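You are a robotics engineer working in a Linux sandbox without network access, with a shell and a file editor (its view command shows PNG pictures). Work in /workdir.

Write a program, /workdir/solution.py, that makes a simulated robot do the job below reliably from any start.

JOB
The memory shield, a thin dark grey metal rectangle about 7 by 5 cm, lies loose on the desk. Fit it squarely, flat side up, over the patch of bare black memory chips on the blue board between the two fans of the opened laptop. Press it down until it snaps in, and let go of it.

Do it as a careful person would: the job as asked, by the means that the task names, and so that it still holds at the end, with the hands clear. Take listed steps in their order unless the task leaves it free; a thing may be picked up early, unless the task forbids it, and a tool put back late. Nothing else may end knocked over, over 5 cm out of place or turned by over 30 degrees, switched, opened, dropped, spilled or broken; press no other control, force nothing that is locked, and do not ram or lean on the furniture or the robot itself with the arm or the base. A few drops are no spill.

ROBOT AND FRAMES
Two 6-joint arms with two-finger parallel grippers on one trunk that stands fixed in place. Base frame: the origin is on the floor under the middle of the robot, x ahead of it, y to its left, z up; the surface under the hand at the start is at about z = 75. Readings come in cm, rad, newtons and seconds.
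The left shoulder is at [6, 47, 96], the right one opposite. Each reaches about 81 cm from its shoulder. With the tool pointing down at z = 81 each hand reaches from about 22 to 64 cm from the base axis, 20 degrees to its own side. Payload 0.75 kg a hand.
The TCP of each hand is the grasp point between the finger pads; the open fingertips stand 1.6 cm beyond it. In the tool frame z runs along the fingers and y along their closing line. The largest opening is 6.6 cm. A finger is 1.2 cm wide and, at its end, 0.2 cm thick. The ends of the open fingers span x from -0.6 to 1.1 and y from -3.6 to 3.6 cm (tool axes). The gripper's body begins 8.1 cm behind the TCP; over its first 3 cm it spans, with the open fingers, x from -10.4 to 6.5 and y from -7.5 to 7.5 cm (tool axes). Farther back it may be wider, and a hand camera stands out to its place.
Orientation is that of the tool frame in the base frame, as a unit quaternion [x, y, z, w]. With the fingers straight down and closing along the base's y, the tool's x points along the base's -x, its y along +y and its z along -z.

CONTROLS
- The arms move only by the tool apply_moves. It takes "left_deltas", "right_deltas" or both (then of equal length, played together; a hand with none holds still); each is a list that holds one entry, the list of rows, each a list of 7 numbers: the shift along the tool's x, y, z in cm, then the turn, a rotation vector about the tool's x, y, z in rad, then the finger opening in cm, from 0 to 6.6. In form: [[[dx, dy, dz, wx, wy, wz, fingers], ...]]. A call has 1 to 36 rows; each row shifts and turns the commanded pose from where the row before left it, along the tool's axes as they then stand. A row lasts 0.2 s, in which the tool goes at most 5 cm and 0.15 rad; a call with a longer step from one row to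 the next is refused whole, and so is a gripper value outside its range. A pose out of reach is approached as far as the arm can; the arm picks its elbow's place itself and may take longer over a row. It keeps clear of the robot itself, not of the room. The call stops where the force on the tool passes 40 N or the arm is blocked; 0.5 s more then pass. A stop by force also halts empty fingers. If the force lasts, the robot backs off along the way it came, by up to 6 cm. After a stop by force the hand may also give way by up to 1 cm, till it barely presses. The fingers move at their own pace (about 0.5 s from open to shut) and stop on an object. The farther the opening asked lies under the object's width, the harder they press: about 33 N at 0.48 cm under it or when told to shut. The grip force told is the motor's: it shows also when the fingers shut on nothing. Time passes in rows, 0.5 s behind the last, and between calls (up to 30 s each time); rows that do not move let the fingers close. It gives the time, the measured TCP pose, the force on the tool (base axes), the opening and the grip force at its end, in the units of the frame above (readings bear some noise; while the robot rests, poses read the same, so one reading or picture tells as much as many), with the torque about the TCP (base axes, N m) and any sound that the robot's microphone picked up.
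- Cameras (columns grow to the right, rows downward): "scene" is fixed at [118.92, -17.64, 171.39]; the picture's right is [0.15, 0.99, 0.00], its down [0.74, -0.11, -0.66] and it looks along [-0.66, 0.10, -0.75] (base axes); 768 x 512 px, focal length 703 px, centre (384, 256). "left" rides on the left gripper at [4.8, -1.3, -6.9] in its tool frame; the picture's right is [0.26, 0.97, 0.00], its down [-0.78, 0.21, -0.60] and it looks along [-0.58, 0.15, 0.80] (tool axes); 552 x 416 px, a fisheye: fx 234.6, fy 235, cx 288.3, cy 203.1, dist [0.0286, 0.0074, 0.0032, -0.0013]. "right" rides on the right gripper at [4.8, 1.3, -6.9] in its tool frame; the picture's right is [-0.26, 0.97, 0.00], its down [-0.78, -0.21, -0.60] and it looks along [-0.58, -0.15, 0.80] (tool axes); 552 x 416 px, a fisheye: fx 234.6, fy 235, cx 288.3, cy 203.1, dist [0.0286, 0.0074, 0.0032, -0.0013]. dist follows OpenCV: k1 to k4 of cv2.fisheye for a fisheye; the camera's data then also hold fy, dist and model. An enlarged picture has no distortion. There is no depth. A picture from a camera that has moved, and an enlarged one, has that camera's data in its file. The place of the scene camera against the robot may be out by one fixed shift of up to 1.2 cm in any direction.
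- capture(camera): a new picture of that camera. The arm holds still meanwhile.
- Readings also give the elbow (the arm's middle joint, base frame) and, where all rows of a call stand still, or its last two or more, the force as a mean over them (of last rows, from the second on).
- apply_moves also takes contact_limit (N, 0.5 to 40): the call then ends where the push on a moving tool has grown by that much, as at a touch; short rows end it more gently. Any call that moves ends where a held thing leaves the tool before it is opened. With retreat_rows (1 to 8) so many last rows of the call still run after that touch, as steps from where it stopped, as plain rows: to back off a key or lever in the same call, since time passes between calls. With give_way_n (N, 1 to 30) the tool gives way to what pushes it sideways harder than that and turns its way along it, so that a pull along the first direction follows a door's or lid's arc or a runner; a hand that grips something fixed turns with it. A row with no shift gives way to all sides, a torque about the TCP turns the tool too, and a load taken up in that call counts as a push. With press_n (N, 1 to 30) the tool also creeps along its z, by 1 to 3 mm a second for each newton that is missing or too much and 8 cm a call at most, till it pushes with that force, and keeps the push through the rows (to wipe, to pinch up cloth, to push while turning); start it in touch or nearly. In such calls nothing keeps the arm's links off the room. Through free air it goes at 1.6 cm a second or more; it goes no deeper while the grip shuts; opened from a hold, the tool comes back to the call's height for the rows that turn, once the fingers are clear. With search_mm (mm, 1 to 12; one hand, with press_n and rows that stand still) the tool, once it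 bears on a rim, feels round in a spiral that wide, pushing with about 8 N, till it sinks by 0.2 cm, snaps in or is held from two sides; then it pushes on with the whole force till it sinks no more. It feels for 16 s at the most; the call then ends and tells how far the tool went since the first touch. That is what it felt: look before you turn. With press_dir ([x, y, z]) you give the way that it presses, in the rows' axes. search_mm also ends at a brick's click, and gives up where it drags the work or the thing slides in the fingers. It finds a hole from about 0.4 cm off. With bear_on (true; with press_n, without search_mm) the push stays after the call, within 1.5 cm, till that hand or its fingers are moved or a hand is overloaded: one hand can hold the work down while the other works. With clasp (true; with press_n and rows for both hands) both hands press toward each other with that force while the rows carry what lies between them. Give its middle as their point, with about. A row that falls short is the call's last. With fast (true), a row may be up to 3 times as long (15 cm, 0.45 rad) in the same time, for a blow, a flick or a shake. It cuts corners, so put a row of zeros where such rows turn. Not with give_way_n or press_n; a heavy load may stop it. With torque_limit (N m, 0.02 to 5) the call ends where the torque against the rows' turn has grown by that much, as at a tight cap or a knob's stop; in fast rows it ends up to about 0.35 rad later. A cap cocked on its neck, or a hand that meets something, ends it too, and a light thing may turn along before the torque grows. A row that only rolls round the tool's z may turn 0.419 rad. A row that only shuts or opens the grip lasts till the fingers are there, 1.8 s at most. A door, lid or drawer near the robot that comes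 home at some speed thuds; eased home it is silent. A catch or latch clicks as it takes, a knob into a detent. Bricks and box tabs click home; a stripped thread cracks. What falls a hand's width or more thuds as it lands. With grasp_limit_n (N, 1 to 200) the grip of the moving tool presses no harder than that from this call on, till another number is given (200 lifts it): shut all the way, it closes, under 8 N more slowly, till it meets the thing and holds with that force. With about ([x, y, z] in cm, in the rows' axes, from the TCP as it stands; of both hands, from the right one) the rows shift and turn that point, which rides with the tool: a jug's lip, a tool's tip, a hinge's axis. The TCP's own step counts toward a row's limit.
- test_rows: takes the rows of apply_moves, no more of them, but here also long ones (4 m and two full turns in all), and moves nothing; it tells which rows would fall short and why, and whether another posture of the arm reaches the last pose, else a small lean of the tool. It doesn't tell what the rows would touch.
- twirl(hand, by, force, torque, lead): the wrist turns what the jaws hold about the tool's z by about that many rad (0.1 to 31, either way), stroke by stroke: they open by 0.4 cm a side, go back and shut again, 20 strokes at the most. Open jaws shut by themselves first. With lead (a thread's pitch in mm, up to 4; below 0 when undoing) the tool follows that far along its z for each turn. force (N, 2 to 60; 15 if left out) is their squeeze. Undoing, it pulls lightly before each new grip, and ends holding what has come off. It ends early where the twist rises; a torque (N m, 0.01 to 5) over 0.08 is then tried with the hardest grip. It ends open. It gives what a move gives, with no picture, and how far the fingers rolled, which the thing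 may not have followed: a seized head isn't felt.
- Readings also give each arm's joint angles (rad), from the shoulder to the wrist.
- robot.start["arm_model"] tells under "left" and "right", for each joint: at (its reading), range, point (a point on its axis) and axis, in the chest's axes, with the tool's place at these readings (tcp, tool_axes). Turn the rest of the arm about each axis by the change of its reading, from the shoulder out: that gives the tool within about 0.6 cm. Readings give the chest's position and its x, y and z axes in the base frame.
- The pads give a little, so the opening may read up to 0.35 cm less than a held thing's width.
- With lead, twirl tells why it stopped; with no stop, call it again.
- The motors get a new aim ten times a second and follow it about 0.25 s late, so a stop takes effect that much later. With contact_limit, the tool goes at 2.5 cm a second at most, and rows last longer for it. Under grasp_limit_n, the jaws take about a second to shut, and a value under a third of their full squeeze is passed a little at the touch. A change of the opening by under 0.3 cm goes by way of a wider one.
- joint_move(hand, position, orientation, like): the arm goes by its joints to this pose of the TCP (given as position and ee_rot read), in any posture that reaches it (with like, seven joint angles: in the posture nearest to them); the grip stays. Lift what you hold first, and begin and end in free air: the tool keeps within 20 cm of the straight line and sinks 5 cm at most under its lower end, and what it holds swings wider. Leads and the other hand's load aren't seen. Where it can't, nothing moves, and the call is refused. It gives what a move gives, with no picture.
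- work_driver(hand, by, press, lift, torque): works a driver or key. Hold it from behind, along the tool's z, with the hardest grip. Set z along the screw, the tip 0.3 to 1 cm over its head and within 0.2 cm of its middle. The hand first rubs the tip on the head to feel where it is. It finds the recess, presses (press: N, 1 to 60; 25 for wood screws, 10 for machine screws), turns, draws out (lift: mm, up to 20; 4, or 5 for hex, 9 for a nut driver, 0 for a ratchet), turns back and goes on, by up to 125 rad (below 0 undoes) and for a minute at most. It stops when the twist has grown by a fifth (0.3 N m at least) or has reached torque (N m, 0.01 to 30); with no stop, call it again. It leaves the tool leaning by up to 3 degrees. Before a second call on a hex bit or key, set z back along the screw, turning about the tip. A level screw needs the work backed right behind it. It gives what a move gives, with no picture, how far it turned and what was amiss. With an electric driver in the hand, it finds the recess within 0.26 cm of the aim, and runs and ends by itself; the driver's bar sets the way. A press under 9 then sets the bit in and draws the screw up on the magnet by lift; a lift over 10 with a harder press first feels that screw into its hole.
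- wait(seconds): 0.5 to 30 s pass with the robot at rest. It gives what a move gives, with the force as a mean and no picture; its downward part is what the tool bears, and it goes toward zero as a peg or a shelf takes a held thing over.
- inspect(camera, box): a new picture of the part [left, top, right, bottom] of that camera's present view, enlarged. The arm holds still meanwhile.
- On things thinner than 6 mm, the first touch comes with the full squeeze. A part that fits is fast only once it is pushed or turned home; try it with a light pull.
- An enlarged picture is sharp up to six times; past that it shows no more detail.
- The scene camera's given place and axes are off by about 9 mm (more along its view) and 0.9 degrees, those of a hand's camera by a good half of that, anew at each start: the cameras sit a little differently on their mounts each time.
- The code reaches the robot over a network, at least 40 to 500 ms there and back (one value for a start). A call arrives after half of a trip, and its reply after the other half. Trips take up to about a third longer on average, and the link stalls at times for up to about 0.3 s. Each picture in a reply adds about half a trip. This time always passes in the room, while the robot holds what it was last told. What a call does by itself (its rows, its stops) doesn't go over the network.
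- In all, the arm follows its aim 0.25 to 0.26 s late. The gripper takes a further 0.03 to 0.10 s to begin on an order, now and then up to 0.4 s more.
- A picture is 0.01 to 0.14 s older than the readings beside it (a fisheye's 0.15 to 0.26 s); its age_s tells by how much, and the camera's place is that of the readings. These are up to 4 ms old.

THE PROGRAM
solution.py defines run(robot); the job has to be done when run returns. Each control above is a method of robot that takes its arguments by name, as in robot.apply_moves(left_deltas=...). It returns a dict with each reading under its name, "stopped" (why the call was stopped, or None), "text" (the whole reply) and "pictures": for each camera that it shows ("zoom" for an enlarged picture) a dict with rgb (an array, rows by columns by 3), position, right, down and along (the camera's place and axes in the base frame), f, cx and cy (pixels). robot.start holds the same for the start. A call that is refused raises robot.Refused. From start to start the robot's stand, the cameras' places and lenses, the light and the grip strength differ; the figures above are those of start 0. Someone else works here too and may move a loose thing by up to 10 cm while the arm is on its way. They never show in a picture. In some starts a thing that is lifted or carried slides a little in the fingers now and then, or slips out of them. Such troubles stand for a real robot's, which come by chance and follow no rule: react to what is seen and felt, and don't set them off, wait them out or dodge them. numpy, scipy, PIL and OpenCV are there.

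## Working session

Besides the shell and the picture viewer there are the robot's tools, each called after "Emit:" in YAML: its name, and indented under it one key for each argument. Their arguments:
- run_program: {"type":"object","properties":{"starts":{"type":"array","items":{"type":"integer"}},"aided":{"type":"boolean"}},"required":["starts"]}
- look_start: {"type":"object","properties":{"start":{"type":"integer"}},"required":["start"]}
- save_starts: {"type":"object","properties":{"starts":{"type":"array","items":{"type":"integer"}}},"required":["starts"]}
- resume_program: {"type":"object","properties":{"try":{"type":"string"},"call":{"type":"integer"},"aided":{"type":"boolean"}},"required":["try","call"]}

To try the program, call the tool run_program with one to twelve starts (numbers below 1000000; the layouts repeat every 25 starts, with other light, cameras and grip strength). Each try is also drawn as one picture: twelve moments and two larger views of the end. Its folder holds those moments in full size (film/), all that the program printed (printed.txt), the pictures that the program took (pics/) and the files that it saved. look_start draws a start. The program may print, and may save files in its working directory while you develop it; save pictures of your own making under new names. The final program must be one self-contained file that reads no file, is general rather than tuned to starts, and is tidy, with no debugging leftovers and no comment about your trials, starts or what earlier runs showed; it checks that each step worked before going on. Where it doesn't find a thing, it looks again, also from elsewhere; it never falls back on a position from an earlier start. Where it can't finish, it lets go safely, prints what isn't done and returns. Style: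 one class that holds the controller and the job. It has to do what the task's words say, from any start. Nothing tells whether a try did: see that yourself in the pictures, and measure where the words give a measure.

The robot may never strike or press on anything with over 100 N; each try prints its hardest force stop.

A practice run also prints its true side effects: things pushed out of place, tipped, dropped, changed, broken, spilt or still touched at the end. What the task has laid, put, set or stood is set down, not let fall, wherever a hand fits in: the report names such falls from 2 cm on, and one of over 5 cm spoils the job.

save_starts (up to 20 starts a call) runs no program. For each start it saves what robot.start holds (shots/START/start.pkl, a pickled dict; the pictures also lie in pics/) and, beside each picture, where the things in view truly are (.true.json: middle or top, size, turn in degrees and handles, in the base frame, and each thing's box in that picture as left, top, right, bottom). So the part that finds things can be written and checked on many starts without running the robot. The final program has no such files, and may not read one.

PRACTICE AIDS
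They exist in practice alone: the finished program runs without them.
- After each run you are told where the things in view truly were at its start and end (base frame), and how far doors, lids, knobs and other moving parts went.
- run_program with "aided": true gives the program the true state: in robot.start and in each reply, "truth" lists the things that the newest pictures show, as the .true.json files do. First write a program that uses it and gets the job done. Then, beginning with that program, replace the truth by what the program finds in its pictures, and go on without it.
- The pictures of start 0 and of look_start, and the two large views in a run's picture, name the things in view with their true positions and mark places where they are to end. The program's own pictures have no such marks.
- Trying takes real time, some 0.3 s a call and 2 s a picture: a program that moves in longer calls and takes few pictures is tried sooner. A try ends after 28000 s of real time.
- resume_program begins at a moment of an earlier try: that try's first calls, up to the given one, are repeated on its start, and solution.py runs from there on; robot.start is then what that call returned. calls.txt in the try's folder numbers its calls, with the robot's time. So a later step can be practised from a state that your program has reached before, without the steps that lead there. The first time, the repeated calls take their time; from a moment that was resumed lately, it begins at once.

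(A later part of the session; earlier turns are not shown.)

Emit:
run_program:
  starts: [0,2,4]
  aided: true

```text
start 0: the program ran to its end; ended at 928 s after 611 calls; force stops 0; side effects: memory shield is still touched; picture: runs/022_start0/film.png
truly, at the start (base frame, cm): opened laptop middle [56.9, -7.0, 76.1], turned 90.0 degrees; memory shield middle [40.0, -7.0, 75.2], turned -90.0 degrees; right laptop fan middle [50.0, 5.7, 76.4], turned to -0.0 degrees (shut 0.0, open 360.0); left laptop fan middle [50.1, -15.8, 76.4], turned to -0.0 degrees (shut 0.0, open 360.0); wireless card middle [54.1, -16.7, 76.2], turned 90.0 degrees; opened laptop's lid middle [57.0, -7.0, 75.2], turned to -0.0 degrees (shut 0.0, open 130.0); touchpad module middle [63.8, -5.1, 76.0], turned 90.0 degrees; laptop battery middle [44.7, -44.4, 75.3], turned -166.0 degrees
truly, at the end (base frame, cm): opened laptop middle [56.9, -7.0, 76.1], turned 90.0 degrees; memory shield middle [39.6, -5.4, 77.6], turned -89.0 degrees; left laptop fan middle [50.1, -15.8, 76.4], turned to -0.0 degrees (shut 0.0, open 360.0); right laptop fan middle [50.0, 5.7, 76.4], turned to -0.0 degrees (shut 0.0, open 360.0); opened laptop's lid middle [57.0, -7.0, 75.2], turned to -0.0 degrees (shut 0.0, open 130.0); wireless card middle [54.1, -16.7, 76.2], turned 90.0 degrees; tiny screw middle [60.3, -9.4, 75.9], turned 90.0 degrees; touchpad module middle [63.8, -5.1, 76.0], turned 90.0 degrees; laptop battery middle [44.7, -44.4, 75.3], turned -166.0 degrees; screwdriver's swivel cap middle [80.0, -4.3, 75.9], turned to -0.0 degrees (shut 0.0, open 360.0); precision screwdriver middle [80.0, -11.5, 75.9], turned -90.0 degrees; hinge cover middle [77.3, 13.5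, 75.3], turned -85.0 degrees
truly, parts that move: right laptop fan turns from 0 (shut) to 360 (open) degrees: -0 at the start, -0 to -0 on the way, -0 at the end; left laptop fan turns from 0 (shut) to 360 (open) degrees: -0 at the start, -0 to -0 on the way, -0 at the end; opened laptop's lid turns from 0 (shut) to 130 (open) degrees: -0 at the start, -0 to -0 on the way, -0 at the end; screwdriver's swivel cap turns from 0 (shut) to 360 (open) degrees: -0 at the start, -0 to -0 on the way, -0 at the end
                                                                                                                                                                                                                                                                                                                                                                                                                                                                                                                                                                                                                                                                                                                                                                                                                                                                                                                                                                                                                                                                                                                                                                                                                                                                                                                                                                                                                                                                                                                                                                                                                                                                                                                                                                                                                                                                                                                                                             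                                                                                                                                                                                                                                                                                                                                                                                                                                                                                                                                                                                                                                   end

start 2: the program ran to its end; ended at 830 s after 647 calls; force stops 0; side effects: memory shield is still touched; picture: runs/022_start2/film.png
truly, at the start (base frame, cm): opened laptop middle [51.9, -2.0, 76.1], turned 90.0 degrees; left laptop fan middle [45.1, -10.8, 76.4], turned to -0.0 degrees (shut 0.0, open 360.0); wireless card middle [49.1, -11.7, 76.2], turned 90.0 degrees; right laptop fan middle [45.0, 10.7, 76.4], turned to -0.0 degrees (shut 0.0, open 360.0); memory shield middle [35.0, -2.0, 75.2], turned -90.0 degrees; laptop battery middle [39.7, -39.4, 75.3], turned -166.0 degrees; opened laptop's lid middle [52.0, -2.0, 75.2], turned to -0.0 degrees (shut 0.0, open 130.0); drive's plug middle [44.7, -47.1, 75.4], turned -180.0 degrees; touchpad module middle [58.8, -0.1, 76.0], turned 90.0 degrees; drive lead middle [55.1, -47.2, 75.4]; adapter's barrel plug middle [50.3, -53.1, 78.5], turned 0.0 degrees; USB cable middle [58.7, -47.2, 76.8]; grey parts tray middle [69.4, -34.5, 75.9], turned -90.0 degrees
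truly, at the end (base frame, cm): opened laptop middle [51.9, -2.0, 76.1], turned 90.0 degrees; memory shield middle [34.2, -2.6, 77.3], turned -90.0 degrees; left laptop fan middle [45.1, -10.8, 76.4], turned to -0.0 degrees (shut 0.0, open 360.0); right laptop fan middle [45.0, 10.7, 76.4], turned to -0.0 degrees (shut 0.0, open 360.0); wireless card middle [49.1, -11.7, 76.2], turned 90.0 degrees; opened laptop's lid middle [52.0, -2.0, 75.2], turned to -0.0 degrees (shut 0.0, open 130.0); touchpad module middle [58.8, -0.1, 76.0], turned 90.0 degrees; laptop battery middle [39.7, -39.4, 75.3], turned -166.0 degrees; precision screwdriver middle [75.0, -6.5, 75.9], turned -90.0 degrees
truly, parts that move: left laptop fan turns from 0 (shut) to 360 (open) degrees: -0 at the start, -0 to -0 on the way, -0 at the end; right laptop fan turns from 0 (shut) to 360 (open) degrees: -0 at the start, -0 to -0 on the way, -0 at the end; opened laptop's lid turns from 0 (shut) to 130 (open) degrees: -0 at the start, -0 to -0 on the way, -0 at the end
                                                                                                                                                                                                                                                                                                                                                                                                                                                                                                                                                                                                                                                                                                                                                                                                                                                                                                                                                                                                                                                                                                                                                                                                                                                                                                                                                                                        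                                                                                                                                                                                                                                                                                                                                                                                                                                                                                                                                                                                                                                                                                                                                                                                                                                                                                                                                                                                                                                                                                                                                                                                                        end

start 4: the program ran to its end; ended at 242 s after 180 calls; force stops 0; side effects: none; picture: runs/022_start4/film.png
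truly, at the start (base frame, cm): opened laptop middle [46.9, -2.0, 76.1], turned 90.0 degrees; left laptop fan middle [40.1, -10.8, 76.4], turned to -0.0 degrees (shut 0.0, open 360.0); wireless card middle [44.1, -11.7, 76.2], turned 90.0 degrees; right laptop fan middle [40.0, 10.7, 76.4], turned to -0.0 degrees (shut 0.0, open 360.0); laptop battery middle [34.7, -39.4, 75.3], turned -166.0 degrees; memory shield middle [30.0, -2.0, 75.2], turned -90.0 degrees; opened laptop's lid middle [47.0, -2.0, 75.2], turned to -0.0 degrees (shut 0.0, open 130.0); drive's plug middle [39.7, -47.1, 75.4], turned -180.0 degrees; drive lead middle [50.1, -47.2, 75.4]; USB cable middle [53.7, -47.2, 76.8]; touchpad module middle [53.8, -0.1, 76.0], turned 90.0 degrees; grey parts tray middle [64.4, -34.5, 75.9], turned -90.0 degrees; adapter's barrel plug middle [45.4, -53.1, 78.5], turned 0.0 degrees; USB plug middle [64.7, -41.6, 75.3], turned -8.0 degrees; portable hard drive middle [63.5, -46.4, 76.1], turned -91.0 degrees; adapter lead middle [34.6, -58.7, 78.5]
truly, at the end (base frame, cm): opened laptop middle [46.9, -2.0, 76.1], turned 90.0 degrees; memory shield middle [29.1, -1.9, 75.2], turned -90.0 degrees; left laptop fan middle [40.1, -10.8, 76.4], turned to -0.0 degrees (shut 0.0, open 360.0); right laptop fan middle [40.0, 10.7, 76.4], turned to -0.0 degrees (shut 0.0, open 360.0); opened laptop's lid middle [47.0, -2.0, 75.2], turned to -0.0 degrees (shut 0.0, open 130.0); wireless card middle [44.1, -11.7, 76.2], turned 90.0 degrees; touchpad module middle [53.8, -0.1, 76.0], turned 90.0 degrees; laptop battery middle [34.7, -39.4, 75.3], turned -166.0 degrees; precision screwdriver middle [70.0, -6.5, 75.9], turned -90.0 degrees
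truly, parts that move: left laptop fan turns from 0 (shut) to 360 (open) degrees: -0 at the start, -0 to -0 on the way, -0 at the end; right laptop fan turns from 0 (shut) to 360 (open) degrees: -0 at the start, -0 to -0 on the way, -0 at the end; opened laptop's lid turns from 0 (shut) to 130 (open) degrees: -0 at the start, -0 to -0 on the way, -0 at the end
                                                                                                                                                                                                                                                                                                                                                                                                                                                                                                                                                                                                                                                                                                                                                                                                                                                                                                                                                                                                                                                                                                                                                                                                                                                                                                                                                                                                                                                                                                                                                                                                                                                                                                                                                                                                                                                                                                                                                                                                                                                                                                                    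                                                                                                                                                                                                                                                                                                                                                                                                                                                                            end
```

```bash
cd /workdir && for d in runs/022*; do echo $d; grep RES $d/printed.txt | sed -E "s/RES //; s/ +/ /g; s/'//g" | sort -k6,6n | cut -c1-170; done
```

```text
runs/022_start0
force 6 share -0.1 rise -0.02 Fz 6.0 7.4 None w 3.88 [[0.02 0.26 0.43][ 0.3 -0.7 -0.2], [0.03 0.28 0.44][ 0.2 -0.8 -0.1]]
force 12 share 0.0 rise 0.00 Fz 6.7 2.9 None w 3.9 [[-0.03 -0.23 0.38][-0.3 0.2 0.3], [ 0.02 -0.25 0.41][-0.3 0.2 0.4]]
force 12 share 0.0 rise 0.01 Fz 7.9 4.7 None w 3.91 [[ 0.01 -0.1 0.43][ 0.1 -0.5 0.6], [ 0.02 -0.08 0.4 ][ 0.2 -0.5 0.6]]
force 28 share 0.0 rise 0.01 Fz 8.5 6.1 None w 3.85 [[0.02 0.2 0.51][ 0.8 0.1 -0.3], [0.03 0.24 0.51][ 0.8 0.2 -0.3]]
force 6 share 0.5 rise 0.02 Fz -3.7 0.7 None w 3.9 [[0. 0.17 0.4 ][ 0.4 -0.8 0. ], [0.01 0.18 0.42][ 0.3 -0.8 -0.1]]
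force 28 share 0.33 rise 0.03 Fz -2.6 0.5 None w 3.85 [[ 0. -0.22 0.49][-0.5 0.7 0.6], [ 0.01 -0.22 0.48][-0.6 0.8 0.7]]
force 12 share 0.5 rise 0.04 Fz -5.6 -0.6 None w 3.92 [[0. 0.11 0.4 ][ 0.2 -0.7 0.3], [-0.01 0.18 0.39][ 0.3 -0.8 0.2]]
force 28 share 0.5 rise 0.06 Fz -4.6 0.3 None w 3.89 [[0.02 0.15 0.41][ 0.1 -1.1 -0.3], [0.02 0.18 0.43][ 0.2 -1. -0.2]]
force 28 share 0.33 rise 0.07 Fz -1.9 0.6 None w 3.87 [[-0.01 0.05 0.41][-0.1 -0.8 0.3], [-0. 0.07 0.43][-0.1 -0.8 0.5]]
force 6 share 0.6 rise 0.07 Fz -7.1 -0.9 None w 3.92 [[-0. -0.27 0.3 ][-0.7 1. 1.2], [-0.02 -0.22 0.32][-0.6 1.1 1.1]]
force 12 share 0.6 rise 0.08 Fz -7.2 -1.0 None w 3.91 [[-0. -0.14 0.33][-0.3 0. 0.5], [ 0.02 -0.15 0.32][-0.2 -0. 0.6]]
force 12 share 0.6 rise 0.10 Fz -3.1 -3.6 None w 3.17 [LOST]
force 6 share 0.6 rise 0.10 Fz -7.1 -1.2 None w 3.88 [[-0.09 1.6 0.1 ][-2.9 -1.2 2.2], [-0.06 1.64 0.14][-3. -1.2 1.6]]
force 6 share 0.6 rise 0.11 Fz -5.8 -0.3 None w 3.92 [[-0.02 -0.13 0.35][-0.3 -0.2 0.3], [ 0.01 -0.16 0.33][-0.2 -0.2 0.2]]
runs/022_start2
force 12 share -0.1 rise -0.01 Fz 12.4 7.0 None w 3.86 [[0.01 0.09 0.47][ 0.7 -0.6 -0.2], [-0.02 0.13 0.42][ 0.8 -0.6 -0.2]]
force 6 share -0.1 rise 0.01 Fz 12.8 7.8 None w 3.9 [[-0.01 0.07 0.45][ 0.4 -0.6 -0.1], [0. 0.14 0.46][ 0.4 -0.7 -0.1]]
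force 6 share 0.33 rise 0.03 Fz 4.2 -1.4 None w 3.93 [[ 0.02 -0. 0.44][ 0.7 -0.8 -0.1], [-0. 0.07 0.41][ 0.7 -0.7 -0. ]]
force 28 share 0.33 rise 0.04 Fz 0.5 -0.1 None w 3.86 [[-0.01 -0.23 0.56][-0.4 0.7 0.2], [ 0. -0.24 0.53][-0.4 0.7 0.2]]
force 28 share 0.33 rise 0.04 Fz 1.4 -0.5 None w 3.88 [[-0. 0.17 0.54][ 0.3 -0.6 0.1], [-0.02 0.16 0.51][ 0.3 -0.5 0. ]]
force 12 share 0.33 rise 0.06 Fz -0.5 -0.8 None w 3.89 [[-0.01 0.24 0.35][ 0.8 -0.8 -0. ], [-0.02 0.28 0.41][ 0.8 -0.9 -0.1]]
force 12 share 0.5 rise 0.06 Fz -2.3 0.2 None w 3.89 [[ 0.02 -0.14 0.38][ 0.2 -0.3 0.1], [-0.03 -0.1 0.37][ 0.1 -0.4 0.1]]
force 28 share 0.33 rise 0.07 Fz -0.3 -0.2 None w 3.89 [[-0. 0.13 0.46][ 0.9 -1.1 -0.3], [-0.01 0.09 0.46][ 1. -1.2 -0.3]]
force 6 share 0.5 rise 0.08 Fz -2.8 -0.9 None w 3.9 [[ 0.01 -0.22 0.4 ][ 0.3 -0.7 -0.2], [ 0.01 -0.22 0.35][ 0.3 -0.8 -0.2]]
force 12 share 0.5 rise 0.09 Fz -5.9 -0.9 None w 3.89 [[-0.01 -0.04 0.39][ 0.8 -0.8 -0. ], [-0.02 0.03 0.37][ 0.9 -0.7 0. ]]
force 12 share 0.6 rise 0.10 Fz -5.6 -0.2 None w 3.89 [[ 0. -0.14 0.39][ 0.2 -0.6 0.1], [ 0.02 -0.09 0.41][ 0.2 -0.5 0.1]]
force 28 share 0.6 rise 0.12 Fz -7.3 -1.5 None w 3.85 [[0.01 0.03 0.44][ 0.5 -0.8 -0. ], [0. 0.07 0.46][ 0.5 -0.9 -0. ]]
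force 6 share 0.5 rise 0.12 Fz -3.9 -0.3 None w 3.92 [[-0.02 -0.01 0.38][ 0.8 -0.5 -0.1], [0.01 0.04 0.39][ 0.7 -0.5 -0.1]]
force 6 share 0.5 rise 0.14 Fz -3.0 0.0 None w 3.91 [[-0.02 0.06 0.38][ 0.3 -0.3 0.1], [-0.02 0.08 0.33][ 0.3 -0.3 0.1]]
runs/022_start4
force 12 share 0.0 rise 0.00 Fz 7.1 4.7 None w 3.89 [[ 0.03 -0.04 0.53][ 3. 0.3 -0.1], [ 0.03 -0.05 0.54][ 3. 0.3 -0.1]]
trouble a pose is out of reach
trouble a pose is out of reach
trouble a pose is out of reach
trouble a pose is out of reach
trouble a pose is out of reach
trouble a pose is out of reach
trouble a pose is out of reach
trouble a pose is out of reach
trouble a pose is out of reach
trouble a pose is out of reach
trouble the arm was stopped (None)
force 6 share 0.0 rise 0.01 Fz 4.0 4.3 None w 3.93 [[0.02 0.09 0.54][-0.4 -0. -0.2], LOST]
force 28 share 0.0 rise 0.03 Fz 7.4 6.8 None w 3.84 [[0.02 0.02 0.44][ 0.8 -0.3 -0.1], [0. 0.07 0.51][ 0.9 -0.3 -0.1]]
```

```bash
cd /workdir && ls && cat main.py
```

```text
an_grip.py
an_ramp.py
ba.py
base.py
cams.pkl
cams2.pkl
cams3.pkl
ctl.py
ctl2.py
dev.py
exp_grip.py
frame.py
frame2.py
good1.py
inj.py
kin.py
lp.py
main.py
main1.py
main2.py
mk.sh
mont.py
mvfit.py
ortho.py
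pics
r1.py
r2.py
r3.py
r4.py
r5.py
runs
sfm.py
sfm0.pkl
sfm1.pkl
sheet.py
shots
solution.py
start0
summ.sh
t_b.py
t_f.py
t_reach.py
t_seat.py
t_sh.py
tab.py
tr.sh
v
vis.py
vis2.py
vis_old.py


LEAN = np.radians(10)
HAND = pose((0.3, 0, 1.65)) @ inv(pose(turn=(LEAN, 0, 0)) @ pose(turn=(0, 0, -np.pi / 2)) @ pose(turn=(0, np.pi, 0)))
JOINTS = [0, 1, 3, 4, 5, 6]
SHOULDER_SLACK = 0.06
SEATED = pose((0, 0, 0.47))
RIM_BACK, RIM_FRONT, RIM_HEIGHT = -3.0, -2.0, 0.5
MOST_TILT = 0.35
RESTING_PLANES = [pose((0, 0, SHIELD[2] - BOARD_HEIGHT)), SEATED, pose((-4, 0, 0.15), (0, -0.5, 0))]
WIDE, ASTRIDE, RELEASE, GRIP, PRESS, PUSH = 6.6, 5.0, 4.6, 3.2, 2.2, 1.2
DOWN = np.array([0, 0, -1, 0, 0, 0.0])


def above(frame, height):
    return frame @ pose((0, 0, height))


def line(start, end, step=2.5):
    """Poses from one to another, eased at both ends."""
    turn, shift = turn_of(inv(start) @ end), end[:3, 3] - start[:3, 3]
    count = int(np.ceil(1.6 * max(np.linalg.norm(shift) / step, np.linalg.norm(turn) / 0.13, 0.1)))
    shares = (1 - np.cos(np.pi * np.arange(1, count + 1) / count)) / 2
    return [pose(shift * share) @ start @ pose(turn=turn * share) for share in shares]


def rows_through(aims, opening):
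    steps = [inv(a) @ b for a, b in zip(aims, aims[1:])]
    return [[*map(float, step[:3, 3]), *map(float, turn_of(step)), opening] for step in steps]


class Trouble(Exception):
    """A step did not work."""


class ShieldFitter:
    def __init__(self, robot):
        self.robot = robot
        self.state = robot.start
        self.arm = {key: np.array(value, float) for key, value in robot.start["arm_model"]["right"].items()}
        self.chest = pose(robot.start["chest position"])
        self.lens = robot.start["pictures"]["right"]
        self.mount = inv(self.tool()) @ camera_pose(self.lens)
        self.hand = HAND
        self.aim = self.tool()
        self.opening = WIDE
        self.seat = pose()
        self.patches = self.shield = self.held = self.spot = None
        self.snapped = False

    # Arm

    def tool(self, side="right"):
        return pose(self.state[side + "_position"], Rotation.from_quat(self.state[side + "_ee_rot"]).as_rotvec())

    def tips(self):
        return self.tool() @ self.hand

    def joints(self):
        return np.array(self.state["right_joint angles"])[JOINTS]

    def kinematics(self, joints):
        """The fingertips' pose at these joint angles, and the twist that each joint gives them."""
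        frame, hinges = self.chest, []
        for axis, point, angle in zip(self.arm["axis"][JOINTS], self.arm["point"][JOINTS], joints - self.arm["at"][JOINTS]):
            hinges.append((frame[:3, :3] @ axis, apply(frame, point)))
            frame = frame @ pose(point, axis * angle) @ pose(-point)
        tips = frame @ pose(self.arm["tcp"], Rotation.from_matrix(self.arm["tool_axes"].T).as_rotvec()) @ self.hand
        return tips, np.array([np.r_[np.cross(axis, tips[:3, 3] - point), axis] for axis, point in hinges]).T

    def joints_for(self, aim, margin=0):
        """The joint angles for a tool pose, or None if it is out of reach."""
        goal, joints = aim @ self.hand, self.joints()
        for _ in range(40):
            tips, twists = self.kinematics(joints)
            miss = np.r_[goal[:3, 3] - tips[:3, 3], turn_of(goal @ inv(tips))]
            if abs(miss).max() < 1e-3:
                return joints
            step = np.linalg.lstsq(twists, miss, rcond=None)[0]
            joints = np.clip(joints + step * min(1, 0.2 / abs(step).max()), *(self.arm["range"][JOINTS] + (margin, -margin)).T)
        return None

    def play(self, aims, **options):
        """Run through tool poses; tells whether the arm got through without a stop."""
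        for first in range(0, len(aims), 36):
            part = aims[first:first + 36]
            self.state = self.robot.apply_moves(right_deltas=[rows_through([self.aim, *part], self.opening)], **options)
            self.snapped |= "snap" in str(self.state.get("heard"))
            if self.state["stopped"] or "out of reach" in self.state["text"]:
                self.aim = self.tool()
                return False
            self.aim = part[-1]
        return True

    def set_fingers(self, opening, **options):
        if opening != self.opening:
            self.opening = opening
            self.play([self.aim] * 3, **options)

    def twist_to(self, goal, start=None):
        """The shift and turn from the fingertips, or another frame, to a level goal as the camera sees it."""
        start = self.tips() if start is None else start
        level = Rotation.from_rotvec(np.cross(self.seat[:3, 2], (0, 0, 1)))
        return np.r_[level.apply(goal[:3, 3] - start[:3, 3]), turn_of(goal @ inv(start))]

    def shifted(self, twist):
        tips = self.aim @ self.hand
        return pose(tips[:3, 3] + twist[:3], twist[3:]) @ pose(-tips[:3, 3]) @ self.aim

    def reaches(self, goal):
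        return self.joints_for(self.shifted(self.twist_to(goal)), 0.05) is not None

    def raised(self, aim, angle):
        """A tool pose swung up about the shoulder."""
        shoulder = apply(self.chest, self.arm["point"][1])
        axis = np.cross(aim[:3, 3] - shoulder, (0, 0, 1))
        return pose(shoulder, axis / np.linalg.norm(axis) * angle) @ pose(-shoulder) @ aim

    def travel(self, aim):
        """Move so that the shoulder ends on the sinking side of its friction, where the arm follows finely."""
        start, end = self.joints_for(self.aim), self.joints_for(aim)
        if end is None:
            raise Trouble("a pose is out of reach")
        aims = line(self.aim, aim)
        if start is None or end[1] < start[1] + 0.005:
            aims = [self.raised(step, SHOULDER_SLACK) for step in [self.aim, *aims]]
            aims += line(aims[-1], aim, 1.4)
        if not self.play([*aims, aim]):
            raise Trouble(f"the arm was stopped ({self.state['stopped']})")

    def go(self, goal, start=None):
        self.travel(self.shifted(self.twist_to(goal, start)))

    def rise(self, height):
        if height > 0:
            self.travel(self.shifted(-height * DOWN))

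    def trim(self, twist):
        """A small correction that spares the elbow and never turns the shoulder back."""
        twists = self.kinematics(self.joints())[1]
        weights = np.array([1, 1, 0.3, 4, 4, 5])
        system = np.r_[twists * weights[:, None], np.diag([1, 1, 5, 1, 1, 0.3])]
        steps = lsq_linear(system, np.r_[twist * weights, np.zeros(6)], bounds=([-1, 0, -1, -1, -1, -1], 1)).x
        aim = self.shifted(twists @ steps)
        return self.play([*line(self.aim, aim, 0.8), aim])

    def bear(self, depth):
        """Lean on what the fingertips touch, from the shoulder, so that they hardly slide."""
        twist = self.kinematics(self.joints())[1][:, 1]
        self.play(line(self.aim, self.shifted(twist * depth / -twist[2]), 0.6))

    def touch_down(self):
        """Sink until the fingertips press on something; gives the aim at which they first touched it."""
        heights, aims = [], []
        for _ in range(22):
            heights.append(self.tool()[2, 3])
            aims.append(self.aim)
            if len(heights) > 4 and heights[-5] - heights[-1] < 0.15:
                return aims[-5]
            if not self.trim(0.25 * DOWN):
                return self.aim
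        raise Trouble("the fingertips felt no surface")

    def settle(self):
        """Touch down and take the load off again."""
        contact = self.touch_down()
        self.play([self.raised(contact, SHOULDER_SLACK / 3)])
        return contact

    # Cameras

    def camera(self):
        place = self.tool() @ self.mount
        return dict(self.lens, position=place[:3, 3], right=place[:3, 0], down=place[:3, 1], along=place[:3, 2])

    def capture(self, camera):
        return self.robot.capture(camera=camera)["pictures"][camera]

    def view(self, frame, size):
        """An enlarged picture of a rectangle from the hand's camera."""
        corners = [(i * size[0] / 2, j * size[1] / 2, 0) for i in (-1, 1) for j in (-1, 1)]
        pixels = project(self.camera(), apply(frame, corners))
        half = np.clip(np.ptp(pixels, axis=0).max() / 2, 30, 190)
        middle = np.clip((pixels.min(0) + pixels.max(0)) / 2, half, np.array(self.lens["rgb"].shape[1::-1]) - half)
        box = [int(edge) for edge in (*(middle - half), *(middle + half))]
        return self.robot.inspect(camera="right", box=box)["pictures"]["zoom"]

    def on_board(self, frame):
        return inv(self.seat) @ frame

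    def levelled(self, frame):
        place = self.on_board(frame)
        return self.seat @ pose(place[:3, 3], (0, 0, yaw_of(place)))

    def watch_seat(self, size):
        pic = self.view(self.seat, size)
        seat, agree = fit_seat(pic, self.seat)
        if agree < 0.6:
            seat, agree = fit_seat(pic, search_seat(pic, self.seat, 6)[1])
        if agree < 0.6:
            raise Trouble("the memory chips were lost from sight")
        self.seat = seat
        return pic

    def watch_board(self):
        pic = self.view(self.seat, (8, 11))
        seat, count = fit_board(pic, self.seat, self.patches)
        if count < 12:
            raise Trouble("the board is not where it was")
        self.shield, self.seat = seat @ self.on_board(self.shield), seat
        return pic

    def watch_shield(self, pic=None, guess=None, play=(1, 1, 1, 0.1, 0.1, 0.3)):
        guess = self.shield if guess is None else guess
        pic = pic or self.view(guess, (6.5, 9.5))
        for reaches in ((0.25, 0.12), (0.5, 0.25, 0.12), (0.9, 0.4, 0.12)):
            shield, agree = fit_shield(pic, guess, reaches, play)
            if agree.min() > 0.3 and agree.mean() > 0.62:
                self.shield = shield
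                return
        raise Trouble("the shield is not where it was")

    def holding(self):
        return self.opening == GRIP and 3.5 < self.state["right_grip_width"] < 4.2

    def watch_held(self, pic=None):
        if not self.holding():
            raise Trouble("the shield is not between the fingers")
        self.watch_shield(pic, self.tips() @ self.held)
        self.held = inv(self.tips()) @ self.shield

    def watch_laid(self):
        """Where the shield lies on the board, in the seat's frame."""
        pic = self.watch_board()
        place = self.on_board(self.shield)
        guess = self.seat @ pose((*place[:2, 3], 0.1), (0, 0, yaw_of(place))) @ SEATED
        try:
            self.watch_shield(pic, guess, (1, 1, 0.1, 1e-3, 0.03, 0.3))
        except Trouble:
            self.watch_shield()
        return self.on_board(self.shield)

    # Job

    def park_left(self):
        start = self.tool("left")
        end = pose(np.array([28, 30, max(start[2, 3], 100)]) - start[:3, 3]) @ start
        self.state = self.robot.apply_moves(left_deltas=[rows_through([start, *line(start, end, 4)], WIDE)])

    def find_seat(self):
        desk = pose((45, 0, DESK_Z + BOARD_HEIGHT))
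        guess = search_seat(self.capture("scene"), desk, 25)[1]
        for spot in (guess[:2, 3], (44, -4), (44, -18), (34, 4), (34, -10)):
            frame = pose((*spot, desk[2, 3]))
            if self.reaches(above(frame, 7)):
                self.go(above(frame, 7))
                pic = self.capture("right")
                found = max((search_seat(pic, above(frame, level), 14) for level in (-1, 1)), key=lambda found: found[0])[1]
                seat, agree = fit_seat(self.view(found, (5, 8)), found)
                if agree > 0.6:
                    self.seat = seat
                    return
        raise Trouble("the memory chips were not found")

    def find_board(self):
        """Learn the board around the chips from where the camera will be when the shield hides them."""
        if self.patches and self.shield is not None:
            self.go(above(self.seat, 3.5))
            with suppress(Trouble):
                self.watch_board()
                return
            self.rise(6)
        self.find_seat()
        for height, size in ((4.5, (7, 10)), (2.5, (10, 13))):
            self.go(above(self.seat, height))
            pic = self.watch_seat(size)
        self.patches = learn_board(pic, self.seat)

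    def find_shield(self):
        spots = [(-9, 0), (-9, -12), (-10, 6), (0, 0), (0, -12), (-9, -24)]
        if self.shield is not None:
            spots.insert(0, self.on_board(self.shield)[:2, 3])
        self.rise(3 - self.on_board(self.tips())[2, 3])
        for x, y in spots:
            vantage = self.seat @ pose((x, y - 2, 10))
            if not self.reaches(vantage):
                continue
            self.go(vantage)
            pic = self.capture("right")
            planes = [self.seat @ plane @ pose((x - plane[0, 3], y, 0)) for plane in RESTING_PLANES]
            places = [place for plane in planes for place in search_shield(pic, plane, 16)[:3]]
            for _, place in sorted(places, key=lambda place: -place[0])[:4]:
                shield, agree = fit_shield(self.view(place, (6.5, 9.5)), place)
                if agree.min() > 0.5 and agree.mean() > 0.75 and abs((inv(place) @ shield)[2, 3]) < 1.5:
                    self.shield = shield
                    return
        raise Trouble("the shield was not found")

    def hemmed_in(self, opening):
        """Whether the laptop's rim is in the way of a finger beside the shield."""
        place = self.on_board(self.shield)
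        reach = opening / 2 + 0.6 - 0.3 * place[2, 3]
        sides = [apply(place, [(side * x, y, 0) for x in (SHIELD[0] / 2, reach) for y in (-0.6, 0.6)]) for side in (-1, 1)]
        return any(x.max() > RIM_BACK and x.min() < RIM_FRONT and z.min() < RIM_HEIGHT + 0.22 for x, _, z in map(np.transpose, sides))

    def stance(self, most_tilt):
        """How the hand can stand over the shield within the wrist's range, in the shield's frame."""
        for turn, flip in product((0, 0.12, -0.12, 0.25, -0.25), (0, np.pi)):
            shield = self.shield @ pose(turn=(0, 0, flip))
            tilt = turn_of(inv(shield) @ self.levelled(shield))
            stance = pose(turn=tilt * max(0, 1 - most_tilt / np.linalg.norm(tilt))) @ pose(turn=(0, 0, turn))
            if all(self.reaches(pose((0, 0, height)) @ shield @ stance) for height in (0, 5)):
                self.shield = shield
                return stance
        raise Trouble("the shield lies out of reach")

    def hover(self, heights, most_tilt):
        """Bring the fingertips over the shield's middle in steps, looking again after each."""
        stance = self.stance(most_tilt)
        for height in heights:
            twist = self.twist_to(pose(self.seat[:3, 2] * height) @ self.shield @ stance)
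            self.travel(self.shifted(twist)) if height > 2 else self.trim(twist)
            if np.hypot(*self.on_board(self.shield)[:2, 3]) < 7:
                with suppress(Trouble):
                    self.watch_board()
            self.watch_shield()

    def push_clear(self):
        """Push a shield that lies against the laptop by its far end, so that it swings out onto the desk."""
        place = self.on_board(self.shield)
        x, y, _ = apply(place, (0, SHIELD[1] / 2 * np.sign(place[1, 1]), 0))
        self.set_fingers(PUSH)
        for height in (3, 0.5):
            self.go(self.seat @ pose((min(x, RIM_BACK - 2), y + 2, height)))
        self.settle()
        for shift in ((0, -2, 0), (-3, -6, 0), (0, 0.6, 0)):
            self.play(line(self.aim, pose(self.seat[:3, :3] @ shift) @ self.aim, 0.5))
        self.let_go()

    def pick(self, opening):
        self.set_fingers(opening)
        self.hover((2.3, 1.5), MOST_TILT)
        contact = self.settle()
        self.watch_shield()
        lying = self.shield
        _, along, height = (inv(self.tips()) @ lying)[:3, 3]
        self.set_fingers(GRIP, grasp_limit_n=12)
        self.held = pose((0, along, height))
        if self.hand is HAND:
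            self.spot = lying
        self.travel(pose((0, 0, 2.9)) @ contact)
        self.watch_held()
        if self.hand is HAND:
            correction = pose((self.held[0, 3], 0, height - SHIELD[2]))
            self.hand, self.held = HAND @ correction, inv(correction) @ self.held

    def lay(self):
        """Centre the shield over the chips with the fingertips just over the laptop's rim, and let go."""
        self.go(self.seat @ pose((0.05, 0, 2.3)), self.shield)
        for step in range(24):
            self.watch_held(self.watch_board())
            twist = self.twist_to(self.seat @ pose((0.05, 0, 0)), self.shield)
            corners = apply(self.on_board(self.shield), [(x, y, -SHIELD[2]) for x in (-2, 2) for y in (-3.5, 3.5)])
            gap = min(apply(self.on_board(self.tips()), (-2, 0, 0))[2] - RIM_HEIGHT, corners[:, 2].min())
            leeway = max(1, step / 10)
            if 0.05 < gap < 0.45 and np.hypot(*twist[:2]) < 0.085 * leeway and abs(twist[5]) < 0.009 * leeway:
                self.set_fingers(RELEASE)
                self.watch_laid()
                return
            twist[2] = -max(0, gap - 0.25) * 0.7
            self.trim(twist) if gap > 0.05 else self.rise(0.8)
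        raise Trouble("the shield could not be centred over the chips")

    def slide(self):
        """Work the shield towards its clips under the fingertips, while they stay on it; once there, press harder."""
        lag = self.tool()[2, 3] - self.aim[2, 3]
        for _ in range(12):
            if self.snapped:
                return
            self.watch_laid()
            if (abs((inv(self.shield) @ self.tips())[:2, 3]) > (0.7, 2)).any():
                return
            twist = self.twist_to(self.seat @ SEATED, self.shield) * (1, 1, 0, 0, 0, 1)
            far = max(np.hypot(*twist[:2]) / 0.3, abs(twist[5]) / 0.05)
            sink = lag - (self.tool()[2, 3] - self.aim[2, 3]) + 0.8 * (far < 0.4)
            if not self.play(line(self.aim, self.shifted(twist / max(1, far) + sink * DOWN), 0.3)):
                return

    def press(self):
        """Press on the shield's middle until it snaps in."""
        for _ in range(4):
            self.rise(1.6 - self.on_board(self.tips())[2, 3])
            self.set_fingers(PRESS)
            for height in (0.8, 0.4):
                self.watch_laid()
                self.trim(self.twist_to(above(self.levelled(self.shield), height)))
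            self.touch_down()
            self.slide()
            if self.snapped:
                self.bear(0.2)
                self.rise(3.5)
                self.set_fingers(WIDE)
                return
            self.rise(2)
        raise Trouble("the shield did not snap in")

    def check(self):
        place = self.watch_laid()
        if np.hypot(*place[:2, 3]) > 0.2 or place[2, 3] > SEATED[2, 3] + 0.15 or abs(place[1, 0]) > 0.05:
            self.snapped = False
            raise Trouble("the shield does not sit squarely")

    def let_go(self):
        """Put a held shield back where it was taken from, and lift the open hand."""
        if self.holding():
            with suppress(Trouble):
                self.rise(1)
                for height in (2.5, 1):
                    self.go(above(self.spot, height))
            with suppress(Trouble):
                self.settle()
        if self.opening == GRIP:
            self.set_fingers(RELEASE)
        self.rise(3)
        self.set_fingers(WIDE)

    def fit(self):
        """Do the job from wherever the shield now lies."""
        opening = WIDE if self.hand is HAND else ASTRIDE
        self.find_board()
        self.find_shield()
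        self.hover((4.5,), 0)
        if self.hemmed_in(opening) and self.on_board(self.shield)[0, 3] < RIM_BACK:
            self.push_clear()
            raise Trouble("the shield lay against the laptop")
        if not self.snapped:
            if not self.hemmed_in(opening):
                self.pick(opening)
                self.lay()
            self.press()
        self.check()

    def work(self):
        self.park_left()
        for attempt in range(5):
            try:
                if attempt:
                    self.let_go()
                self.fit()
                print("The shield is snapped in over the memory chips.")
                break
            except (Trouble, self.robot.Refused) as trouble:
                print(f"Setback: {trouble}.")
        else:
            print("Not done: the shield is not snapped in over the memory chips.")
        with suppress(Trouble, self.robot.Refused):
            self.let_go()
            self.travel(self.shifted(np.array([-6, -10, 7, 0, 0, 0])))


def run(robot):
    ShieldFitter(robot).work()
```

```bash
cd /workdir && cat vis.py
```

```text
from contextlib import suppress
from itertools import product

import cv2
import numpy as np
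from scipy.ndimage import gaussian_filter1d, maximum_filter1d
from scipy.optimize import least_squares, lsq_linear
from scipy.spatial.transform import Rotation

DESK_Z = 75.0
BOARD_HEIGHT = 1.13
SHIELD = np.array([3.915, 7.07, 0.41])
CHIP = np.array([1.187, 1.142, 0.11])
CHIP_CENTRES = [(i * 1.581, j * 1.492) for i in (-0.5, 0.5) for j in (-1.5, -0.5, 0.5, 1.5)]


def pose(position=(0, 0, 0), turn=(0, 0, 0)):
    out = np.eye(4)
    out[:3, :3] = Rotation.from_rotvec(turn).as_matrix()
    out[:3, 3] = position
    return out


def apply(frame, points):
    return np.asarray(points, float) @ frame[:3, :3].T + frame[:3, 3]


def turn_of(frame):
    return Rotation.from_matrix(frame[:3, :3]).as_rotvec()


def yaw_of(frame):
    return np.arctan2(frame[1, 0], frame[0, 0])


inv = np.linalg.inv


def camera_pose(pic):
    out = pose(pic["position"])
    out[:3, :3] = Rotation.from_matrix(np.stack([pic["right"], pic["down"], pic["along"]], 1)).as_matrix()
    return out


def project(pic, points):
    local = apply(inv(camera_pose(pic)), points)
    x, y, z = local[..., 0], local[..., 1], local[..., 2]
    if pic.get("model") == "fisheye":
        radius = np.hypot(x, y) + 1e-9
        angle = np.minimum(np.arctan2(radius, z), 1.6)
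        gain = angle * np.polyval([*pic["dist"][::-1], 1], angle ** 2) / radius
    else:
        gain = 1 / np.maximum(z, 1e-3)
    return np.stack([pic["cx"] + pic["f"] * gain * x, pic["cy"] + pic.get("fy", pic["f"]) * gain * y], -1)


def sample(pic, points):
    """Colours seen at a 2-D array of points, and which of them lie in the picture."""
    pixels = project(pic, points).astype(np.float32)
    rgb = pic["rgb"].astype(np.float32)
    seen = ((pixels >= 1) & (pixels <= np.array(rgb.shape[1::-1]) - 2)).all(-1)
    return cv2.remap(rgb, pixels, None, cv2.INTER_LINEAR, borderMode=cv2.BORDER_REPLICATE), seen


def top_view(pic, frame, half, scale):
    """The x-y plane of a frame from above: rows along x, columns along y, origin in the middle."""
    nx, ny = np.round(np.broadcast_to(half, 2) * scale).astype(int)
    x, y = np.mgrid[-nx:nx + 1, -ny:ny + 1] / scale
    return sample(pic, apply(frame, np.stack([x, y, 0 * x], -1)))


def blueness(rgb):
    return (rgb[..., 2] - rgb[..., 0]) / (rgb[..., 2] + rgb[..., 0] + 20)


def turned(image, angle):
    middle = (np.array(image.shape[1::-1]) - 1) / 2
    return cv2.warpAffine(image, cv2.getRotationMatrix2D(middle, -np.degrees(angle), 1), image.shape[1::-1])


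def best_places(image, frame, scale, scorer):
    """Slide and turn a scorer over a top view; gives (score, pose) of its distinct peaks, best first."""
    peaks = []
    for angle in np.radians(np.arange(-90, 90, 3)):
        scores = scorer(turned(image, angle)).astype(np.float32)
        cells = np.argwhere(scores == cv2.dilate(scores, np.ones((21, 21))))
        for cell in cells[np.argsort(-scores[tuple(cells.T)])[:3]]:
            offset = (cell - (np.array(scores.shape) - 1) / 2) / scale
            peaks.append((float(scores[tuple(cell)]), frame @ pose(turn=(0, 0, angle)) @ pose((*offset, 0))))
    places = []
    for score, place in sorted(peaks, key=lambda peak: -peak[0]):
        if all(np.linalg.norm(place[:3, 3] - other[:3, 3]) > 2 for _, other in places):
            places.append((score, place))
    return places


def search_seat(pic, frame, half):
    """The best match of eight dark chips on blue in the plane of a frame, as (score, pose)."""
    scale = 10
    x, y = np.mgrid[-18:19, -35:36] / scale
    bare = np.ones(x.shape, np.float32)
    for cx, cy in CHIP_CENTRES:
        bare -= np.clip((CHIP[0] / 2 - abs(x - cx)) * scale + 0.5, 0, 1) * np.clip((CHIP[1] / 2 - abs(y - cy)) * scale + 0.5, 0, 1)
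    bare = cv2.GaussianBlur(bare, (0, 0), 1.0)

    def scorer(blue):
        match = cv2.matchTemplate(blue, bare, cv2.TM_CCOEFF_NORMED)
        return match * (cv2.matchTemplate(blue, bare / bare.sum(), cv2.TM_CCORR) > 0.12)

    view, seen = top_view(pic, frame, half, scale)
    return best_places(np.maximum(blueness(view), 0) * seen, frame, scale, scorer)[0]


SIDES = np.array([[1, 0, 0], [-1, 0, 0], [0, 1, 0], [0, -1, 0]], float)


def outline(centre, size, count, span=0.85):
    """Points along the four sides of a level rectangle, with their outward normals."""
    along = np.linspace(-span, span, count)[None, :, None] * abs(SIDES[:, None, [1, 0, 2]])
    points = np.asarray(centre) + (SIDES[:, None] + along) * np.array([size[0], size[1], 0]) / 2
    return points, np.broadcast_to(SIDES[:, None], points.shape)


def fit_edges(pic, frame, points, normals, offsets, play=(1, 1, 1, 0.3, 0.3, 0.3)):
    """The pose that puts a model's edge points where they were seen, and what is left over at each."""
    sights = apply(frame, points + normals * offsets[:, None])

    def misses(change):
        back = inv(frame @ pose(change[:3], change[3:]))
        eye, sight = apply(back, pic["position"]), apply(back, sights)
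        hits = eye + (sight - eye) * ((points[:, 2] - eye[2]) / (sight[:, 2] - eye[2]))[:, None]
        return ((hits - points) * normals).sum(1)

    change = np.zeros(6)
    for spread in (0.2, 0.05, 0.02, 0.01):
        weights = 1 / np.hypot(spread, misses(change)) if change.any() else 1 / spread
        change = least_squares(lambda c: np.r_[misses(c) * weights, c / play], change, method="lm").x
    return frame @ pose(change[:3], change[3:]), misses(change)


def fit_seat(pic, seat):
    """Refine the seat's pose on the outlines of the eight chips; gives it and the share of edges that agree."""
    parts = [outline((x, y, CHIP[2]), CHIP, 7, 0.75) for x, y in CHIP_CENTRES]
    points, normals = (np.concatenate([part[k].reshape(-1, 3) for part in parts]) for k in (0, 1))
    for reach in (0.25, 0.2, 0.12, 0.08):
        steps = np.arange(-reach, reach, 0.005)
        colours, seen = sample(pic, apply(seat, points[:, None] + normals[:, None] * steps[:, None]))
        rise = gaussian_filter1d(blueness(colours), 4, axis=1, order=1, mode="nearest")
        found = seen.all(1) & (rise.max(1) > 0.004)
        if found.mean() < 0.4:
            return seat, 0.0
        seat, misses = fit_edges(pic, seat, points[found], normals[found], steps[rise.argmax(1)][found])
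    return seat, float((abs(misses) < 0.025).sum() / len(points))


def shades(rgb):
    """Brightness and two hue channels on a log scale, so that shade and exposure matter little."""
    red, green, blue = np.moveaxis(np.log(rgb + 12), -1, 0)
    return np.stack([(red + green + blue) / 3, 2 * (red - blue), 2 * green - red - blue], -1)


def search_shield(pic, frame, half):
    """The best smooth grey rectangle of the shield's size in the plane of a frame."""
    scale = 10
    view, seen = top_view(pic, frame, half, scale)
    tones = cv2.GaussianBlur(shades(view), (0, 0), 0.7)
    width, length = np.round(SHIELD[:2] * scale).astype(int)

    def scorer(image):
        rough = [np.linalg.norm(np.roll(image[..., :3], 1, axis) - np.roll(image[..., :3], -1, axis), axis=2) for axis in (0, 1)]
        sides = []
        for axis, gap, run in ((0, width, length), (1, length, width)):
            edge = cv2.blur(np.clip(rough[axis] - rough[1 - axis], 0, 0.3) * image[..., 3], (run, 1) if axis == 0 else (1, run))
            edge = cv2.dilate(edge, np.ones((3, 3)))
            sides += [np.roll(edge, shift, axis) for shift in (gap // 2, -(gap // 2))]
        inner = (length - 8, width - 8)
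        hue = np.hypot(image[..., 1], image[..., 2])
        flaws = cv2.blur(np.minimum(np.hypot(*rough), 0.3) + 0.3 * hue + (1 - image[..., 3]), inner)
        return np.mean(sides, 0) + np.min(sides, 0) - flaws

    return best_places(np.dstack([tones, seen]).astype(np.float32), frame, scale, scorer)


def trace_side(pic, shield, points, normal, reach):
    """Offsets of the innermost sharp straight edge near one side of the shield, and where it shows."""
    step = 0.01
    steps = np.arange(-reach - 0.1, reach + 0.1, step)
    spread = np.linspace(-0.5, 0.5, 5)[:, None] * (points[1] - points[0])
    strip = points[:, None, None] + spread[:, None] + normal * steps[:, None]
    colours, seen = sample(pic, apply(shield, strip.reshape(-1, len(steps), 3)))
    tones = shades(colours.reshape(len(points), 5, -1, 3).mean(1))
    slope = np.linalg.norm(gaussian_filter1d(tones, 1.5, axis=1, order=1), axis=2) / step
    slope *= seen.reshape(len(points), 5, -1).all(1)
    sharp = np.clip(slope - gaussian_filter1d(slope, 10, axis=1), 0, None)
    support = sharp / (sharp + 0.7)
    rows, share = np.arange(len(points)), np.linspace(-1, 1, len(points))
    middles = np.arange(10, len(steps) - 10)
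    skews = np.arange(-0.7 * reach, 0.7 * reach, step) / step
    lines = np.clip(np.round(middles[:, None, None] + skews[:, None] * share).astype(int), 3, len(steps) - 4)
    scores = support[rows, lines].mean(2)
    best = scores.max(1)
    peaks = np.flatnonzero((best >= maximum_filter1d(best, 5)) & (best > 0.8 * best.max()))
    if not len(peaks):
        return np.zeros(len(points)), np.zeros(len(points), bool)
    near = lines[peaks[0], scores[peaks[0]].argmax()][:, None] + np.arange(-3, 4)
    weights = sharp[rows[:, None], near] ** 2 + 1e-9
    return (steps[near] * weights).sum(1) / weights.sum(1), weights.max(1) > 0.3 ** 2


def fit_shield(pic, shield, reaches=(0.5, 0.25, 0.12), play=(1, 1, 1, 0.2, 0.2, 0.3)):
    """Refine the pose of the shield's top face; gives it and each side's share of edge that agrees."""
    points, normals = outline((0, 0, 0), SHIELD, 30, 0.92)
    agree = np.zeros(points.shape[:2], bool)
    for reach in reaches:
        offsets, found = map(np.array, zip(*(trace_side(pic, shield, p, n[0], reach) for p, n in zip(points, normals))))
        if found.mean() < 0.3:
            return shield, np.zeros(4)
        shield, misses = fit_edges(pic, shield, points[found], normals[found], offsets[found], play)
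        agree[:] = False
        agree[found] = abs(misses) < 0.025
    return shield, agree.mean(1)


MAP_SCALE, MAP_HALF, PATCH = 40, np.array([5, 11]), 14


def board_map(pic, seat):
    view, seen = top_view(pic, seat, MAP_HALF, MAP_SCALE)
    return cv2.GaussianBlur(view.mean(2), (0, 0), 0.8), blueness(view), seen


def learn_board(pic, seat):
    """Small patches of the blue board around the seat, with their places in the seat's frame."""
    grey, blue, seen = board_map(pic, seat)
    size = (2 * PATCH + 1,) * 2
    usable = (cv2.blur((blue > 0.15).astype(np.float32), size) > 0.3) & (cv2.erode(seen.astype(np.uint8), np.ones(size), borderValue=0) > 0)
    corners = cv2.goodFeaturesToTrack(grey, 300, 0.02, PATCH, mask=usable.astype(np.uint8), blockSize=9)
    cells = np.zeros((0, 2), int) if corners is None else corners[:, 0, ::-1].astype(int)
    return [(cell, grey[cell[0] - PATCH:cell[0] + PATCH + 1, cell[1] - PATCH:cell[1] + PATCH + 1]) for cell in cells]


def match_patch(grey, cell, patch, reach):
    low = np.maximum(cell - PATCH - reach, 0)
    window = grey[low[0]:cell[0] + PATCH + reach + 1, low[1]:cell[1] + PATCH + reach + 1]
    scores = cv2.matchTemplate(window, patch, cv2.TM_CCOEFF_NORMED)
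    row, column = np.unravel_index(scores.argmax(), scores.shape)
    if scores.max() < 0.75 or not (0 < row < scores.shape[0] - 1 and 0 < column < scores.shape[1] - 1):
        return np.full(2, np.nan)
    lines = np.array([scores[row - 1:row + 2, column], scores[row, column - 1:column + 2]])
    return low + PATCH + (row, column) + (lines[:, 2] - lines[:, 0]) / (4 * lines[:, 1] - 2 * lines[:, 0] - 2 * lines[:, 2] + 1e-9)


def fit_board(pic, seat, patches):
    """Refine the seat's pose on the learnt patches, with the chips hidden; gives it and how many agree."""
    cells = np.array([cell for cell, _ in patches])
    for reach in (50, 10, 4):
        grey = board_map(pic, seat)[0]
        shifts = (np.array([match_patch(grey, cell, patch, reach) for cell, patch in patches]) - cells) / MAP_SCALE
        company = np.linalg.norm(shifts[:, None] - shifts, axis=2) < 0.25
        found = company[company.sum(1).argmax()]
        if found.sum() < 12:
            return seat, 0
        points = np.repeat(np.c_[cells[found] / MAP_SCALE - MAP_HALF, np.zeros(found.sum())], 2, 0)
        seat, misses = fit_edges(pic, seat, points, np.tile(np.eye(3)[:2], (found.sum(), 1)), shifts[found].ravel(), (1, 1, 1, 0.01, 0.01, 0.1))
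    return seat, int((np.hypot(misses[::2], misses[1::2]) < 0.03).sum())
```

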